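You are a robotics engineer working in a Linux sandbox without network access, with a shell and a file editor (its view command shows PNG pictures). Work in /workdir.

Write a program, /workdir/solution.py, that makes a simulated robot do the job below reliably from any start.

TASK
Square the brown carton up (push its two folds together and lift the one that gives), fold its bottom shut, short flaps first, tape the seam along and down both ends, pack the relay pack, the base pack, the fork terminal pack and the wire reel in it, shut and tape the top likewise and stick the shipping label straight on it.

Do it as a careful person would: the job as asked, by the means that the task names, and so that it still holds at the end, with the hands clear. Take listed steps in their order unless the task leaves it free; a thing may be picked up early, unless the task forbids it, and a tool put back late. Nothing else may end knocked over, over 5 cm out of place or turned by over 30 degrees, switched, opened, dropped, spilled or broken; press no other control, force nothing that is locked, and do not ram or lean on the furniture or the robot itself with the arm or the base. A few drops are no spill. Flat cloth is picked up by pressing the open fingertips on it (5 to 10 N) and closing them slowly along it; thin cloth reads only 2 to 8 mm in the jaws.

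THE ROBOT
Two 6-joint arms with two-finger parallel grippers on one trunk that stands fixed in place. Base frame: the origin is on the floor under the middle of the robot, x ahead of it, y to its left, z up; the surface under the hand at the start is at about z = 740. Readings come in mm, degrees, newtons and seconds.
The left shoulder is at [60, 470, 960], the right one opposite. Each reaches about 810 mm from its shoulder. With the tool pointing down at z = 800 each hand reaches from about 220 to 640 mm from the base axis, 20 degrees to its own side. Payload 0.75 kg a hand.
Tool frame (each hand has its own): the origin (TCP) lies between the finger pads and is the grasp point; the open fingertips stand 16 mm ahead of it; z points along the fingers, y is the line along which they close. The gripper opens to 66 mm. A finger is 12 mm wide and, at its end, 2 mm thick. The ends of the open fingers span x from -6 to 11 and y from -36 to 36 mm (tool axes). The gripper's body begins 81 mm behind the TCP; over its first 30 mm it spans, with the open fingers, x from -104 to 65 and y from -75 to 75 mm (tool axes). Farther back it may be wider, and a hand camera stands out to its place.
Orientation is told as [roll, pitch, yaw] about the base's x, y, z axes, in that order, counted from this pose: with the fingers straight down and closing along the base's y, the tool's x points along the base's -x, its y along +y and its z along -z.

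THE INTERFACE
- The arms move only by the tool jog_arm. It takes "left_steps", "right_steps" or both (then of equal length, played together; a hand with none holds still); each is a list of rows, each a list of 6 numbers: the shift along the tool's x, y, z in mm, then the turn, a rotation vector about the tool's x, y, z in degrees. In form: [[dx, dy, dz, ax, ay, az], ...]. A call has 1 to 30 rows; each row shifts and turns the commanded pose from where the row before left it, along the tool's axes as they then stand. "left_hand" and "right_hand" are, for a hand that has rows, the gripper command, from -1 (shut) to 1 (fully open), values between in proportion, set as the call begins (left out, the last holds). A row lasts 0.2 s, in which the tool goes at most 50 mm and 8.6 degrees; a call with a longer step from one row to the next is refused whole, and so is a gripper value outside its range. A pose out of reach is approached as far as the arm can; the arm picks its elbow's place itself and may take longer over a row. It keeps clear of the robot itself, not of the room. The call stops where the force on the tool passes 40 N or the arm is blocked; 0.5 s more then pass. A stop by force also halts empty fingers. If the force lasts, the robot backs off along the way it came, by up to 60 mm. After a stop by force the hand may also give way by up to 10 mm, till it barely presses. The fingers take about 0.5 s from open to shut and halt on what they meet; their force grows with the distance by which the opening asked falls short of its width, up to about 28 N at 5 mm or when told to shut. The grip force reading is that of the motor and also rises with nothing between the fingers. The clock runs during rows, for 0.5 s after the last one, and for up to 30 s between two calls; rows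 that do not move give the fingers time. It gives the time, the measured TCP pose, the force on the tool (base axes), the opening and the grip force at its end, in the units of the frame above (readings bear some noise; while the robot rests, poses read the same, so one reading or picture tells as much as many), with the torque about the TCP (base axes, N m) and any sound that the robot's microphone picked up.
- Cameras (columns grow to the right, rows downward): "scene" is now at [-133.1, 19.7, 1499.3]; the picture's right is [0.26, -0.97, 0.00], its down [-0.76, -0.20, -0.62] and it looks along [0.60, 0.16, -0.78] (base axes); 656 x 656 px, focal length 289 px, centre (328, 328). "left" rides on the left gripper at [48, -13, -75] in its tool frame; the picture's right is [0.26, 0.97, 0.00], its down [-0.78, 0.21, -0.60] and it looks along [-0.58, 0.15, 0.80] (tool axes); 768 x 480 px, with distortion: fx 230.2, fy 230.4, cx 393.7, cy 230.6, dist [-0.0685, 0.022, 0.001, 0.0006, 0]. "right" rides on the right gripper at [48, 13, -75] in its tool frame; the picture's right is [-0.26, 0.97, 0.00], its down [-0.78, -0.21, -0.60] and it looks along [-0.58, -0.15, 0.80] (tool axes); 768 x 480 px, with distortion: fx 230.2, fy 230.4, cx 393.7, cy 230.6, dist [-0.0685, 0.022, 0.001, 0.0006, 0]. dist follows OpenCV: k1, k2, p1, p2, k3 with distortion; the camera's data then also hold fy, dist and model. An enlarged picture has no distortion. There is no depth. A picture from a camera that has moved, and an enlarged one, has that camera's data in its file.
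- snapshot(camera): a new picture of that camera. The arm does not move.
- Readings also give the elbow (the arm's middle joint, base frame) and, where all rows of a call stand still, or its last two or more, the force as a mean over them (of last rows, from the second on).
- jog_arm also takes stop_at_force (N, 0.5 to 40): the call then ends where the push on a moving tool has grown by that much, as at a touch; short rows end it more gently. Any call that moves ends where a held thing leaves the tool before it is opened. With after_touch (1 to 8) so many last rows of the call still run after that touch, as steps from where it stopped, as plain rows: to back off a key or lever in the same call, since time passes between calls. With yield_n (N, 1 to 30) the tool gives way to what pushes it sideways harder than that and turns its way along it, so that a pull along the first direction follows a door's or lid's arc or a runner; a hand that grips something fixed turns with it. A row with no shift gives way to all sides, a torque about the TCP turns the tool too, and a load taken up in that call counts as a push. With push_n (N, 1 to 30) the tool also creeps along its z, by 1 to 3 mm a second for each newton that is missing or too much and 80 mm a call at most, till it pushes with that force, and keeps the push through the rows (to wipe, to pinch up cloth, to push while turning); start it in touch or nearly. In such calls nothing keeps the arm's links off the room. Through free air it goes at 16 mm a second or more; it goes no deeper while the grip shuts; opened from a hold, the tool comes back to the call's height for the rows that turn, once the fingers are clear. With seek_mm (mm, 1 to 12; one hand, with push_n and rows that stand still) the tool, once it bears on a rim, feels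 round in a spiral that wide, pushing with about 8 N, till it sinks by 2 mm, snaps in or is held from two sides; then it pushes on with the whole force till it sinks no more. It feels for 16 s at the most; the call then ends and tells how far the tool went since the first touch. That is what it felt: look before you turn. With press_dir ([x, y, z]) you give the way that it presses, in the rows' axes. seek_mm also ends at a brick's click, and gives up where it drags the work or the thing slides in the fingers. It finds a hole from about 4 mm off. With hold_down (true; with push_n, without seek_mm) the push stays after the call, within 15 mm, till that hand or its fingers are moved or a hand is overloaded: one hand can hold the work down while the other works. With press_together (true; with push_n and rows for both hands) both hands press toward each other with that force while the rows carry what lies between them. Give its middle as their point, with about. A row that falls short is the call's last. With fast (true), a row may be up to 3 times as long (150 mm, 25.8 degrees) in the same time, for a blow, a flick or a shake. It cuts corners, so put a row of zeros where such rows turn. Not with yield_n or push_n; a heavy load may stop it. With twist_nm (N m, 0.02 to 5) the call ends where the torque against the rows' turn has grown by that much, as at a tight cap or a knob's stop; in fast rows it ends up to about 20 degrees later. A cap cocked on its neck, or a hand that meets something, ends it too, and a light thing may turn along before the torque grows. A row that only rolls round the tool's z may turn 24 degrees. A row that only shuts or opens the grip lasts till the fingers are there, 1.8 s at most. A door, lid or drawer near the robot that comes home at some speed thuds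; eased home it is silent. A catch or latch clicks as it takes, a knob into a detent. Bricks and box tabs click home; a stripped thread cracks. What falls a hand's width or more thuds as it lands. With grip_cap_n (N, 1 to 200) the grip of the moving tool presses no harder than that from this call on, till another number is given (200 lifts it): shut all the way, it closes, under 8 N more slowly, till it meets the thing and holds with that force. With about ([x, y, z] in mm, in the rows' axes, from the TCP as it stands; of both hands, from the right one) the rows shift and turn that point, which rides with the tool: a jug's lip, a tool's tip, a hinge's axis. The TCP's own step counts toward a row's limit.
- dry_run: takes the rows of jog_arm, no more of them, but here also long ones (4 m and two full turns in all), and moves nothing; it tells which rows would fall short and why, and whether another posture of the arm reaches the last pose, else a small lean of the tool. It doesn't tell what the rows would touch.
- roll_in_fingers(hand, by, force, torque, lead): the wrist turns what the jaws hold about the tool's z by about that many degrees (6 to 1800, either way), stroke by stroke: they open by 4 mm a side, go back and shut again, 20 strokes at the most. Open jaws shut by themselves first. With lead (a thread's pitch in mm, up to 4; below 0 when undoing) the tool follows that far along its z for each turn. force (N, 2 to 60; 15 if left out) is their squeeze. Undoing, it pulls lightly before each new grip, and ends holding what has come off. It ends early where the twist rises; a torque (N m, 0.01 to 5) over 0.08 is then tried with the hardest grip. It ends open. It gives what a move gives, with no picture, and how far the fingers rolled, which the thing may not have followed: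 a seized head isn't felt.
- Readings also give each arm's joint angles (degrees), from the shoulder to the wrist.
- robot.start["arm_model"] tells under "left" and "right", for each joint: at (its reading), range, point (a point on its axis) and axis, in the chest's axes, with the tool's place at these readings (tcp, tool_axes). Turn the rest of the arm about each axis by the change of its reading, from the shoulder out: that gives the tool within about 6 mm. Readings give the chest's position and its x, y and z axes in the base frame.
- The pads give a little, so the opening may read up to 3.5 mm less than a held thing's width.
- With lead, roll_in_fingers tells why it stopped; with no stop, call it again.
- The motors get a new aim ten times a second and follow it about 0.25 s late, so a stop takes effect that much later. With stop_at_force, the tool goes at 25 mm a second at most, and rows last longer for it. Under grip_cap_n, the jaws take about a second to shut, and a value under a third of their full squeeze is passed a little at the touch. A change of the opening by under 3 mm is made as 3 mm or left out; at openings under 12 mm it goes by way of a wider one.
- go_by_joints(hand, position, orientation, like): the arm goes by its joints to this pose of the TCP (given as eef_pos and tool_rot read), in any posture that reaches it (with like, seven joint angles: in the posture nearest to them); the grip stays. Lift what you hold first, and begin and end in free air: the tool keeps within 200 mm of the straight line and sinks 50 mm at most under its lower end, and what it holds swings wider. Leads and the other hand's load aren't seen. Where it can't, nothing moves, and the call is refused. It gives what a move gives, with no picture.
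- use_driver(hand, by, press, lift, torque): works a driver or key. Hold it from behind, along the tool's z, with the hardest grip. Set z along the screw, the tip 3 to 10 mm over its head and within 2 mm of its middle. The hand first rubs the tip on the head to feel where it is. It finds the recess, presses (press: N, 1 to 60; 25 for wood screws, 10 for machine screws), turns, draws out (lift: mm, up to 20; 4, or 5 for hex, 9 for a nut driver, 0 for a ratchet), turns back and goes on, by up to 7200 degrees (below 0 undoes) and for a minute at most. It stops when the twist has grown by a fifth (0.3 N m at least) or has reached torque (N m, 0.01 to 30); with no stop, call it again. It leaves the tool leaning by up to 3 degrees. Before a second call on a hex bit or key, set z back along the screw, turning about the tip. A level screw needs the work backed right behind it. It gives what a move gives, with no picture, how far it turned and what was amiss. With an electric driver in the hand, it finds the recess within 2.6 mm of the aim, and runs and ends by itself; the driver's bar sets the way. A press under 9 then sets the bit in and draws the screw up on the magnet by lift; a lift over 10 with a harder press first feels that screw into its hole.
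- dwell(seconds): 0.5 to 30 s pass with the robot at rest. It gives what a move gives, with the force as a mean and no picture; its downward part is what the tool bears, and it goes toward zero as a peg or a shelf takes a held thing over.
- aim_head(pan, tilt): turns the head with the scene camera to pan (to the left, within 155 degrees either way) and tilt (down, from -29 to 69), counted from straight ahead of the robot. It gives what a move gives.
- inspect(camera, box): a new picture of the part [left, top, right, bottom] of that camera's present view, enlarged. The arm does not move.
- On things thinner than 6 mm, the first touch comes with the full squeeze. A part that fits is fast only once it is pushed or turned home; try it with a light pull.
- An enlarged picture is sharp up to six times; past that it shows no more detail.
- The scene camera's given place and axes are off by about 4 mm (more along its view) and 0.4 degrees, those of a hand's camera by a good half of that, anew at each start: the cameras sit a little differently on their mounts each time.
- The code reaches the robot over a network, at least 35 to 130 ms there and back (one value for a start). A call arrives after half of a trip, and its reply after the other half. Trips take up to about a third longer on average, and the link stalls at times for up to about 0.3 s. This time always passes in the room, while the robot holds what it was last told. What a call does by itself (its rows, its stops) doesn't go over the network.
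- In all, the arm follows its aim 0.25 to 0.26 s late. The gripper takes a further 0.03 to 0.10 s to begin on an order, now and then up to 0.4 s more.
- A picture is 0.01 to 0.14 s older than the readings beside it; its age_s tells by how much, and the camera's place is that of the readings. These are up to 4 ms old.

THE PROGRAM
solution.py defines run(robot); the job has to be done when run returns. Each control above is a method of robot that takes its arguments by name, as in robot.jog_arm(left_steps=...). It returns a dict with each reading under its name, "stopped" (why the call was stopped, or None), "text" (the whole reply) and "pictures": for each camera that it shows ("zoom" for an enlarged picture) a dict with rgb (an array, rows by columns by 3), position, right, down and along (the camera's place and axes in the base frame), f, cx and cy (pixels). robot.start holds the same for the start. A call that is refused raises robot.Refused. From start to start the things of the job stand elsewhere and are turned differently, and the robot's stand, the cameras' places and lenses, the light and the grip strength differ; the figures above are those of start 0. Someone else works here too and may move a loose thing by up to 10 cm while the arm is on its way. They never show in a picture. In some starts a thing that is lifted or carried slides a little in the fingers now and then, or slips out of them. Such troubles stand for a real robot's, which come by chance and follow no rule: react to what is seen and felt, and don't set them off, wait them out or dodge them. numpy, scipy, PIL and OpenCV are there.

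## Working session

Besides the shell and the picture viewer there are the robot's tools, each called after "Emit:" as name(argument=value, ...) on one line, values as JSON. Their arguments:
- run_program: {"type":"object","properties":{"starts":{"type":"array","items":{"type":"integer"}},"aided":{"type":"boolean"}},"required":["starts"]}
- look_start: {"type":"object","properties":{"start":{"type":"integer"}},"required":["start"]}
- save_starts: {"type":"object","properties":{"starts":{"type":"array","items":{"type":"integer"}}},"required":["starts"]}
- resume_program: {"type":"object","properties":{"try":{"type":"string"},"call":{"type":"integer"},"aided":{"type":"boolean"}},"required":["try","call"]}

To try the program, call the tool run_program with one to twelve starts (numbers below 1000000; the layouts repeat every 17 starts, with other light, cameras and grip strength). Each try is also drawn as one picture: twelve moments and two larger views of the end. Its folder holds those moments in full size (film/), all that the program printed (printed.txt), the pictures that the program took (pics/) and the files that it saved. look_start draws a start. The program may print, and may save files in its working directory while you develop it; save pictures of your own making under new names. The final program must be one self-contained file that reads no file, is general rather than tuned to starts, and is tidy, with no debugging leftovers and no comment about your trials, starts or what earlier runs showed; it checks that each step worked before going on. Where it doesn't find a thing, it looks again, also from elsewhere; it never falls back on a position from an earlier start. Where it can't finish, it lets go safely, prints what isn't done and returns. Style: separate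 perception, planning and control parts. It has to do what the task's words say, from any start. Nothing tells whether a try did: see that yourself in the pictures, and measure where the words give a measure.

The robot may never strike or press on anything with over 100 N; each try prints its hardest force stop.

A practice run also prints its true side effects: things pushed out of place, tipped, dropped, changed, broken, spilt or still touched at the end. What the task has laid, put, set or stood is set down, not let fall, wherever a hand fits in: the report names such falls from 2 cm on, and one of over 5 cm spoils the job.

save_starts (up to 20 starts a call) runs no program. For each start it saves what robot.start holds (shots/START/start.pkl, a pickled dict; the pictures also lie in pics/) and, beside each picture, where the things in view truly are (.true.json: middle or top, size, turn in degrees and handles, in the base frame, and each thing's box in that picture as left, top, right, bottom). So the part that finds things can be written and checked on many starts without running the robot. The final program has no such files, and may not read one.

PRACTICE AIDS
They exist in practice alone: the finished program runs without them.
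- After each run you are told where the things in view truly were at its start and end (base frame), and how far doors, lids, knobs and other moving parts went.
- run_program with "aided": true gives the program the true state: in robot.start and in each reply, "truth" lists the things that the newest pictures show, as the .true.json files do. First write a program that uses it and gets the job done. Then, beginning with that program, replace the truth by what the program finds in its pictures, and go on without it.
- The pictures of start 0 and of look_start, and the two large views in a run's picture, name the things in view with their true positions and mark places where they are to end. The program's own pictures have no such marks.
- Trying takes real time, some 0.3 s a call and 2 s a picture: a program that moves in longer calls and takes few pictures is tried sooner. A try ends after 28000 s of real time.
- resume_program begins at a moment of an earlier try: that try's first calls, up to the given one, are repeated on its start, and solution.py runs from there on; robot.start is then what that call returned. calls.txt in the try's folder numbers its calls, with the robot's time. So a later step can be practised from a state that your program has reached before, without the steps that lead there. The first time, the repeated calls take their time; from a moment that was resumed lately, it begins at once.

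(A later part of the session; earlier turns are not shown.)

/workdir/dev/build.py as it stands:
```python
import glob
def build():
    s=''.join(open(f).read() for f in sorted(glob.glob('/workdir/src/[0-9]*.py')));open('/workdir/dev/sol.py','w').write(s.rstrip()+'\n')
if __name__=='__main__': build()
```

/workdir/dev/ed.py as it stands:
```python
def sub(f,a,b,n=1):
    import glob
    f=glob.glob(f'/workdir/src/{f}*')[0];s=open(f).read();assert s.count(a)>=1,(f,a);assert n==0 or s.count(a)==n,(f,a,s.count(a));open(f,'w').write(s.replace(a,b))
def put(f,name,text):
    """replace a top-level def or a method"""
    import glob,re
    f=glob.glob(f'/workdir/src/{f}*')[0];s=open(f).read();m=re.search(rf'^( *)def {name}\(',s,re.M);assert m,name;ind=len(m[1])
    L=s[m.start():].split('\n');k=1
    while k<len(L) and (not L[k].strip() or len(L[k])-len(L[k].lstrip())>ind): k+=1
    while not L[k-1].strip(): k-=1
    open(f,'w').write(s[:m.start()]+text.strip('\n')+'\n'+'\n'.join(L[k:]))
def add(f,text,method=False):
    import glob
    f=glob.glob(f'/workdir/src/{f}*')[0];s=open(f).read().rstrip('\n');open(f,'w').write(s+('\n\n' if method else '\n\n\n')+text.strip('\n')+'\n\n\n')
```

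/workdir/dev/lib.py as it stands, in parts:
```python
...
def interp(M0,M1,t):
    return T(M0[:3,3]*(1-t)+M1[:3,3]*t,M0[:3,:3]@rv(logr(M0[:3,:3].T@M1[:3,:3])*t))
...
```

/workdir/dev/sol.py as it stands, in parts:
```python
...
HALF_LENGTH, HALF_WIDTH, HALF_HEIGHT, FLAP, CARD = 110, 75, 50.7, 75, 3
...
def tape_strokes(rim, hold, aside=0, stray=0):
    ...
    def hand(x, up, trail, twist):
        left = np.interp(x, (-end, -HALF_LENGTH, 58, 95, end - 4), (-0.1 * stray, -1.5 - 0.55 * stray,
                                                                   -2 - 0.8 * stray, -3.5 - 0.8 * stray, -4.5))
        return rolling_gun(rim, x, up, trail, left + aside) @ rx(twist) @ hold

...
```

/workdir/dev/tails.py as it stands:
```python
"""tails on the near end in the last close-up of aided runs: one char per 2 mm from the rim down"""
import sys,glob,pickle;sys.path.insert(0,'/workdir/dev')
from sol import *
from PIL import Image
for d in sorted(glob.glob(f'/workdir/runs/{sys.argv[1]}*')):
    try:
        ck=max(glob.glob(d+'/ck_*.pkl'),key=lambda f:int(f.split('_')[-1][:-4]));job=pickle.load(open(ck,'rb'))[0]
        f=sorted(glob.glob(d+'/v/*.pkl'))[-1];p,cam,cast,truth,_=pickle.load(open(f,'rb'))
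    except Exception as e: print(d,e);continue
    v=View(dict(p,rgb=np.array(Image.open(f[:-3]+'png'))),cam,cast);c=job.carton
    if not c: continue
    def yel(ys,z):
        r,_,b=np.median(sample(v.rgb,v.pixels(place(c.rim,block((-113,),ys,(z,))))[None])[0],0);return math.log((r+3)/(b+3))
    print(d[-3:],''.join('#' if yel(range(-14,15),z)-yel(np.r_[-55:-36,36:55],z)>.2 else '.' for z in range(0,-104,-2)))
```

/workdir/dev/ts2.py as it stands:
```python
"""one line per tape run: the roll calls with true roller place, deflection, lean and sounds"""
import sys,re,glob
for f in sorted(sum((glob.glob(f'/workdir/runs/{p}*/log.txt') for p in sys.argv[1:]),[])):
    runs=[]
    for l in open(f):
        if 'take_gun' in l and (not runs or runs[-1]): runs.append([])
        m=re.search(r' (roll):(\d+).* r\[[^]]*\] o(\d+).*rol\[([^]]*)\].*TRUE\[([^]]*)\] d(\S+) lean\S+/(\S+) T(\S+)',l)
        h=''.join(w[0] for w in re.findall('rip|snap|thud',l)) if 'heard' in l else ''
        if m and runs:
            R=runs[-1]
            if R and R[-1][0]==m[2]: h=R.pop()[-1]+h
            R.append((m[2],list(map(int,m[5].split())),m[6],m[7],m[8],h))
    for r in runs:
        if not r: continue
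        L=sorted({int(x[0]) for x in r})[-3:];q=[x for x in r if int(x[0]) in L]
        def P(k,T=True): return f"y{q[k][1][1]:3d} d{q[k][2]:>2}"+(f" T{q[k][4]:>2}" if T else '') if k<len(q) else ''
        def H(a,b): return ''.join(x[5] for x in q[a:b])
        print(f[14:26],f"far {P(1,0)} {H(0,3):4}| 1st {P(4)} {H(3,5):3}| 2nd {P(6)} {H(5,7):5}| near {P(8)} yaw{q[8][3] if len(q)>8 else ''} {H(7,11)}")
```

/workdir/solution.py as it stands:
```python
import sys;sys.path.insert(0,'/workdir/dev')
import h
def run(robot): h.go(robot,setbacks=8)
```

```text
truly, parts that move: brown carton left wall turns from 90 (shut) to 0 (open) degrees: 2 at the start, 2 to 135 on the way, 89.5 at the end; brown carton left bottom flap turns from 90 (shut) to 0 (open) degrees: 0 at the start, 0 to 152.8 on the way, 89.7 at the end; brown carton front bottom flap turns from 90 (shut) to 0 (open) degrees: 0 at the start, -1.4 to 90.8 on the way, 90 at the end; brown carton left top flap turns from 90 (shut) to 0 (open) degrees: 0 at the start, -0.5 to 138.8 on the way, 90.1 at the end; brown carton front top flap turns from 90 (shut) to 0 (open) degrees: 0 at the start, -72.7 to 90.5 on the way, 90.3 at the end; brown carton back wall turns from 90 (shut) to 0 (open) degrees: 178 at the start, 45 to 178 on the way, 90.5 at the end; brown carton back bottom flap turns from 90 (shut) to 0 (open) degrees: 0 at the start, -1.6 to 90.2 on the way, 90 at the end; brown carton back top flap turns from 90 (shut) to 0 (open) degrees: 0 at the start, -73.4 to 90.2 on the way, 90.2 at the end
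setback 368 something slipped from the fingers pack:2385 move:1722 follow:1691
DONE
0:0, 1:82,93,104,115,127, 2:133,144, 3:145,181, 4:182,194, 5:195,215, 6:216,231, 7:232, 8:248,306, 9:309, 10:322,342, 11:343,358, 12:360,372,389, 13:391,408, 14:410,425, 15:427,443, 16:444,457, 17:458, 18:473,535, 19:538, 20:556, end 567 1228s

start 243: the program ran to its end; ended at 1341 s after 588 calls; force stops 0; side effects: none; picture: runs/131_start243/film.png
truly, at the start (base frame, mm): brown carton middle [371.0, -149.0, 742.0], turned -62.0 degrees; relay pack middle [320.0, 43.0, 759.0], turned -92.0 degrees; brown carton inside top [331.0, -170.0, 818.0], turned -62.0 degrees; base pack middle [367.0, 136.0, 757.0], turned 168.0 degrees; fork terminal pack middle [442.0, 239.0, 755.0], turned 129.0 degrees; wire reel middle [551.0, 165.0, 758.0], turned -110.0 degrees; shipping label middle [545.0, 12.0, 815.0], turned -111.0 degrees; brown carton back wall middle [440.0, -282.0, 751.0], turned to 178.0 degrees (shut 90.0, open 0.0); brown carton back bottom flap middle [361.0, -323.0, 751.0], turned to 0.0 degrees (shut 90.0, open 0.0); brown carton back top flap middle [519.0, -241.0, 751.0], turned to 0.0 degrees (shut 90.0, open 0.0); brown carton left wall middle [355.0, -118.0, 748.0], turned to 2.0 degrees (shut 90.0, open 0.0); brown carton front bottom flap middle [292.0, -190.0, 742.0], turned to 0.0 degrees (shut 90.0, open 0.0); brown carton left bottom flap middle [279.0, -157.0, 748.0], turned to 0.0 degrees (shut 90.0, open 0.0); brown carton front top flap middle [450.0, -108.0, 742.0], turned to 0.0 degrees (shut 90.0, open 0.0); brown carton left top flap middle [430.0, -79.0, 748.0], turned to 0.0 degrees (shut 90.0, open 0.0); label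 feeder middle [569.0, 3.0, 777.0], turned -111.0 degrees
truly, at the end (base frame, mm): brown carton middle [304.0, -139.0, 792.0], turned 161.0 degrees; base pack middle [370.0, -79.0, 765.0], turned -18.0 degrees; fork terminal pack middle [343.0, -35.0, 797.0], turned -19.0 degrees; wire reel middle [318.0, -97.0, 800.0], turned 141.0 degrees; shipping label middle [339.0, -36.0, 845.0], turned -109.0 degrees; red tape gun middle [413.0, -619.0, 769.0], turned 8.0 degrees
truly, parts that move: brown carton back wall turns from 90 (shut) to 0 (open) degrees: 178 at the start, 45 to 178 on the way, 90.5 at the end; brown carton back bottom flap turns from 90 (shut) to 0 (open) degrees: 0 at the start, -1.3 to 90.1 on the way, 90 at the end; brown carton back top flap turns from 90 (shut) to 0 (open) degrees: 0 at the start, -72.5 to 90.3 on the way, 90.2 at the end; brown carton left wall turns from 90 (shut) to 0 (open) degrees: 2 at the start, 2 to 135 on the way, 89.5 at the end; brown carton front bottom flap turns from 90 (shut) to 0 (open) degrees: 0 at the start, -1.4 to 90.6 on the way, 90 at the end; brown carton left bottom flap turns from 90 (shut) to 0 (open) degrees: 0 at the start, 0 to 150.2 on the way, 89.7 at the end; brown carton front top flap turns from 90 (shut) to 0 (open) degrees: 0 at the start, -71.9 to 90.4 on the way, 90.3 at the end; brown carton left top flap turns from 90 (shut) to 0 (open) degrees: 0 at the start, 0 to 138.8 on the way, 90 at the end
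setback 383 the base pack is not between the fingers pack:2384 take_item:2020 take:1791
DONE
0:0, 1:82,93,106,117,129, 2:135,148,160, 3:161,195, 4:196,207, 5:208,229, 6:230,244, 7:245, 8:260,319, 9:322, 10:335,355, 11:356,372, 12:374,387,405, 13:407,422, 14:430,445, 15:447,463, 16:464,477, 17:478, 18:493,554, 19:557, 20:577, end 588 1299s
```

```bash
cd /workdir; cp dev/sol.py dev/sol_131.py; cp dev/sol_131.py solution.py; python3 dev/ts2.py 131; python3 dev/tails.py 131 | tail -26
```

```text
131_start205 far y  6 d 9 rrr | 1st y  0 d 4 T-2 r  | 2nd y  0 d 6 T-2 rrrrr| near y -1 d-5 T 2 yaw-2 rr
131_start205 far y  9 d10 rrr | 1st y  0 d 4 T-2 r  | 2nd y  4 d 5 T-1 rrrrr| near y  2 d 0 T 2 yaw-0 rr
131_start214 far y  8 d11 rr  | 1st y  0 d 6 T-3 rr | 2nd y -1 d 8 T-3 rrrrr| near y  2 d 2 T 0 yaw1 rr
131_start214 far y  2 d11 rsrr| 1st y  2 d 5 T-3 rr | 2nd y  3 d 8 T-2 rrrrr| near y -6 d-5 T 2 yaw-1 rsr
131_start220 far y  1 d 7 rr  | 1st y  1 d 4 T-3 rr | 2nd y  2 d 6 T-2 rrrrr| near y  1 d-2 T 3 yaw-0 rr
131_start220 far y  7 d 6 rr  | 1st y  4 d 4 T-4 rr | 2nd y  9 d 5 T-4 rrrrr| near y 11 d 2 T 0 yaw2 rr
131_start232 far y 10 d 7 rr  | 1st y  4 d 3 T-1 rr | 2nd y  3 d 6 T-1 rrrrr| near y -4 d-2 T 4 yaw0 rr
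131_start232 far y  4 d 9 rr  | 1st y  7 d 3 T-4 rr | 2nd y  9 d 6 T-4 rrrrr| near y  5 d 2 T 1 yaw0 rr
131_start241 far y  6 d11 rr  | 1st y  6 d 5 T-4 rr | 2nd y  1 d 9 T-2 rrrrr| near y-10 d-3 T 3 yaw-1 rrr
131_start241 far y  7 d11 rsrsrr| 1st y  0 d 5 T-3 rr | 2nd y -1 d 8 T-3 rrrrr| near y -2 d 2 T 1 yaw2 rr
131_start243 far y 11 d 9 rrr | 1st y  8 d 3 T-3 r  | 2nd y 10 d 4 T-2 rrrrr| near y  3 d-2 T 3 yaw-0 rr
131_start243 far y 11 d 8 rrr | 1st y  9 d 3 T-3 r  | 2nd y  9 d 5 T-1 rrrrr| near y  8 d-2 T 3 yaw-0 rr
131_start249 far y  2 d 9 rr  | 1st y  4 d 3 T-2 rr | 2nd y  6 d 5 T-2 rrrrr| near y  0 d-3 T 3 yaw-1 rr
131_start249 far y  4 d 9 rr  | 1st y  1 d 3 T-3 rr | 2nd y  2 d 5 T-2 rrrrrr| near y -4 d 0 T 2 yaw-2 r
131_start264 far y  5 d 9 rr  | 1st y  0 d 5 T-2 rr | 2nd y -1 d 7 T-2 rrrrr| near y -7 d-5 T 2 yaw-1 
131_start264 far y  7 d 9 rr  | 1st y  7 d 5 T-4 rr | 2nd y  2 d 7 T-2 rrrrr| near y -4 d-4 T 4 yaw-0 rr
131_start264 far y  2 d 9 rr  | 1st y -1 d 5 T-2 rr | 2nd y  0 d 7 T-2 rrrrr| near y -2 d 0 T 2 yaw1 rr
131_start266 far y  7 d10 rr  | 1st y  1 d 5 T-2 rr | 2nd y  3 d 8 T-2 rrrrr| near y -3 d-4 T 4 yaw-2 rr
131_start266 far y  3 d11 rr  | 1st y  3 d 5 T-1 rr | 2nd y  3 d 7 T-1 rrrrr| near y -4 d-0 T 4 yaw-2 r
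131_start268 far y  6 d 8 rr  | 1st y  4 d 3 T-3 rr | 2nd y  1 d 5 T-2 rrrrr| near y  7 d 1 T 2 yaw-3 rr
131_start268 far y 11 d 8 rr  | 1st y  2 d 4 T-3 rr | 2nd y  3 d 6 T-1 rrrrr| near y  4 d 1 T 2 yaw0 rr
131_start270 far y  8 d 5 rr  | 1st y  8 d 3 T-3 rr | 2nd y  7 d 4 T-3 rrrrr| near y  1 d 1 T 2 yaw2 rr
131_start270 far y  6 d 7 rr  | 1st y  7 d 3 T-1 rr | 2nd y 10 d 5 T-1 rrrrr| near y  8 d-1 T 4 yaw1 rr
131_start273 far y  5 d11 rr  | 1st y  1 d 4 T-2 r  | 2nd y  2 d 6 T-2 rrrrr| near y -6 d-7 T 3 yaw-1 rr
131_start273 far y  3 d11 rr  | 1st y -2 d 5 T-3 rr | 2nd y  1 d 7 T-2 rrrrr| near y  0 d 0 T 0 yaw-1 rr
205 ####################..##############################
214 ####################################################
220 #####################..#############################
232 ####################..##############################
241 #####################..#############################
243 #####################..#############################
249 ####################...#############################
264 ####################..##############################
266 #####################..#############################
268 ####################..##############################
270 #####################..#############################
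273 ####################..##############################
```

```bash
cd /workdir; python3 - <<'EOF'
import sys;sys.path.insert(0,'dev')
from ed import *
sub('46','''        left = np.interp(x, (-end, -HALF_LENGTH, 58, 95, end - 4), (-0.1 * stray, -1.5 - 0.55 * stray,
''','''        left = np.interp(x, (-end, -HALF_LENGTH, 58, 95, end - 4), (2 - 0.1 * stray, -1.5 - 0.55 * stray,
''')
EOF
python3 dev/build.py; python3 dev/lint.py; cp dev/sol.py solution.py; cp dev/sol.py dev/sol_132.py; cat dev/ends.py
```

```text
2446 lines
"""montage of the last close-up of each unaided run"""
import sys,glob,os
from PIL import Image,ImageDraw
runs=sorted(glob.glob(f'/workdir/runs/{sys.argv[1]}*'));w=400;W=Image.new('RGB',(4*w,((len(runs)+3)//4)*w));d=ImageDraw.Draw(W)
for k,r in enumerate(runs):
    f=sorted(glob.glob(r+'/pics/*_zoom.png'),key=lambda f:int(os.path.basename(f).split('_')[0]))[-1]
    i=Image.open(f).convert('RGB');s=min(i.size)*.8;c=(i.width/2,i.height/2);i=i.crop((c[0]-s/2,c[1]-s/2,c[0]+s/2,c[1]+s/2)).resize((w,w),Image.LANCZOS)
    W.paste(i,((k%4)*w,(k//4)*w));d.text(((k%4)*w+3,(k//4)*w+3),r[-3:],fill=(255,255,0),stroke_width=1,stroke_fill=(0,0,0))
W.save('/workdir/v/a.png')
```

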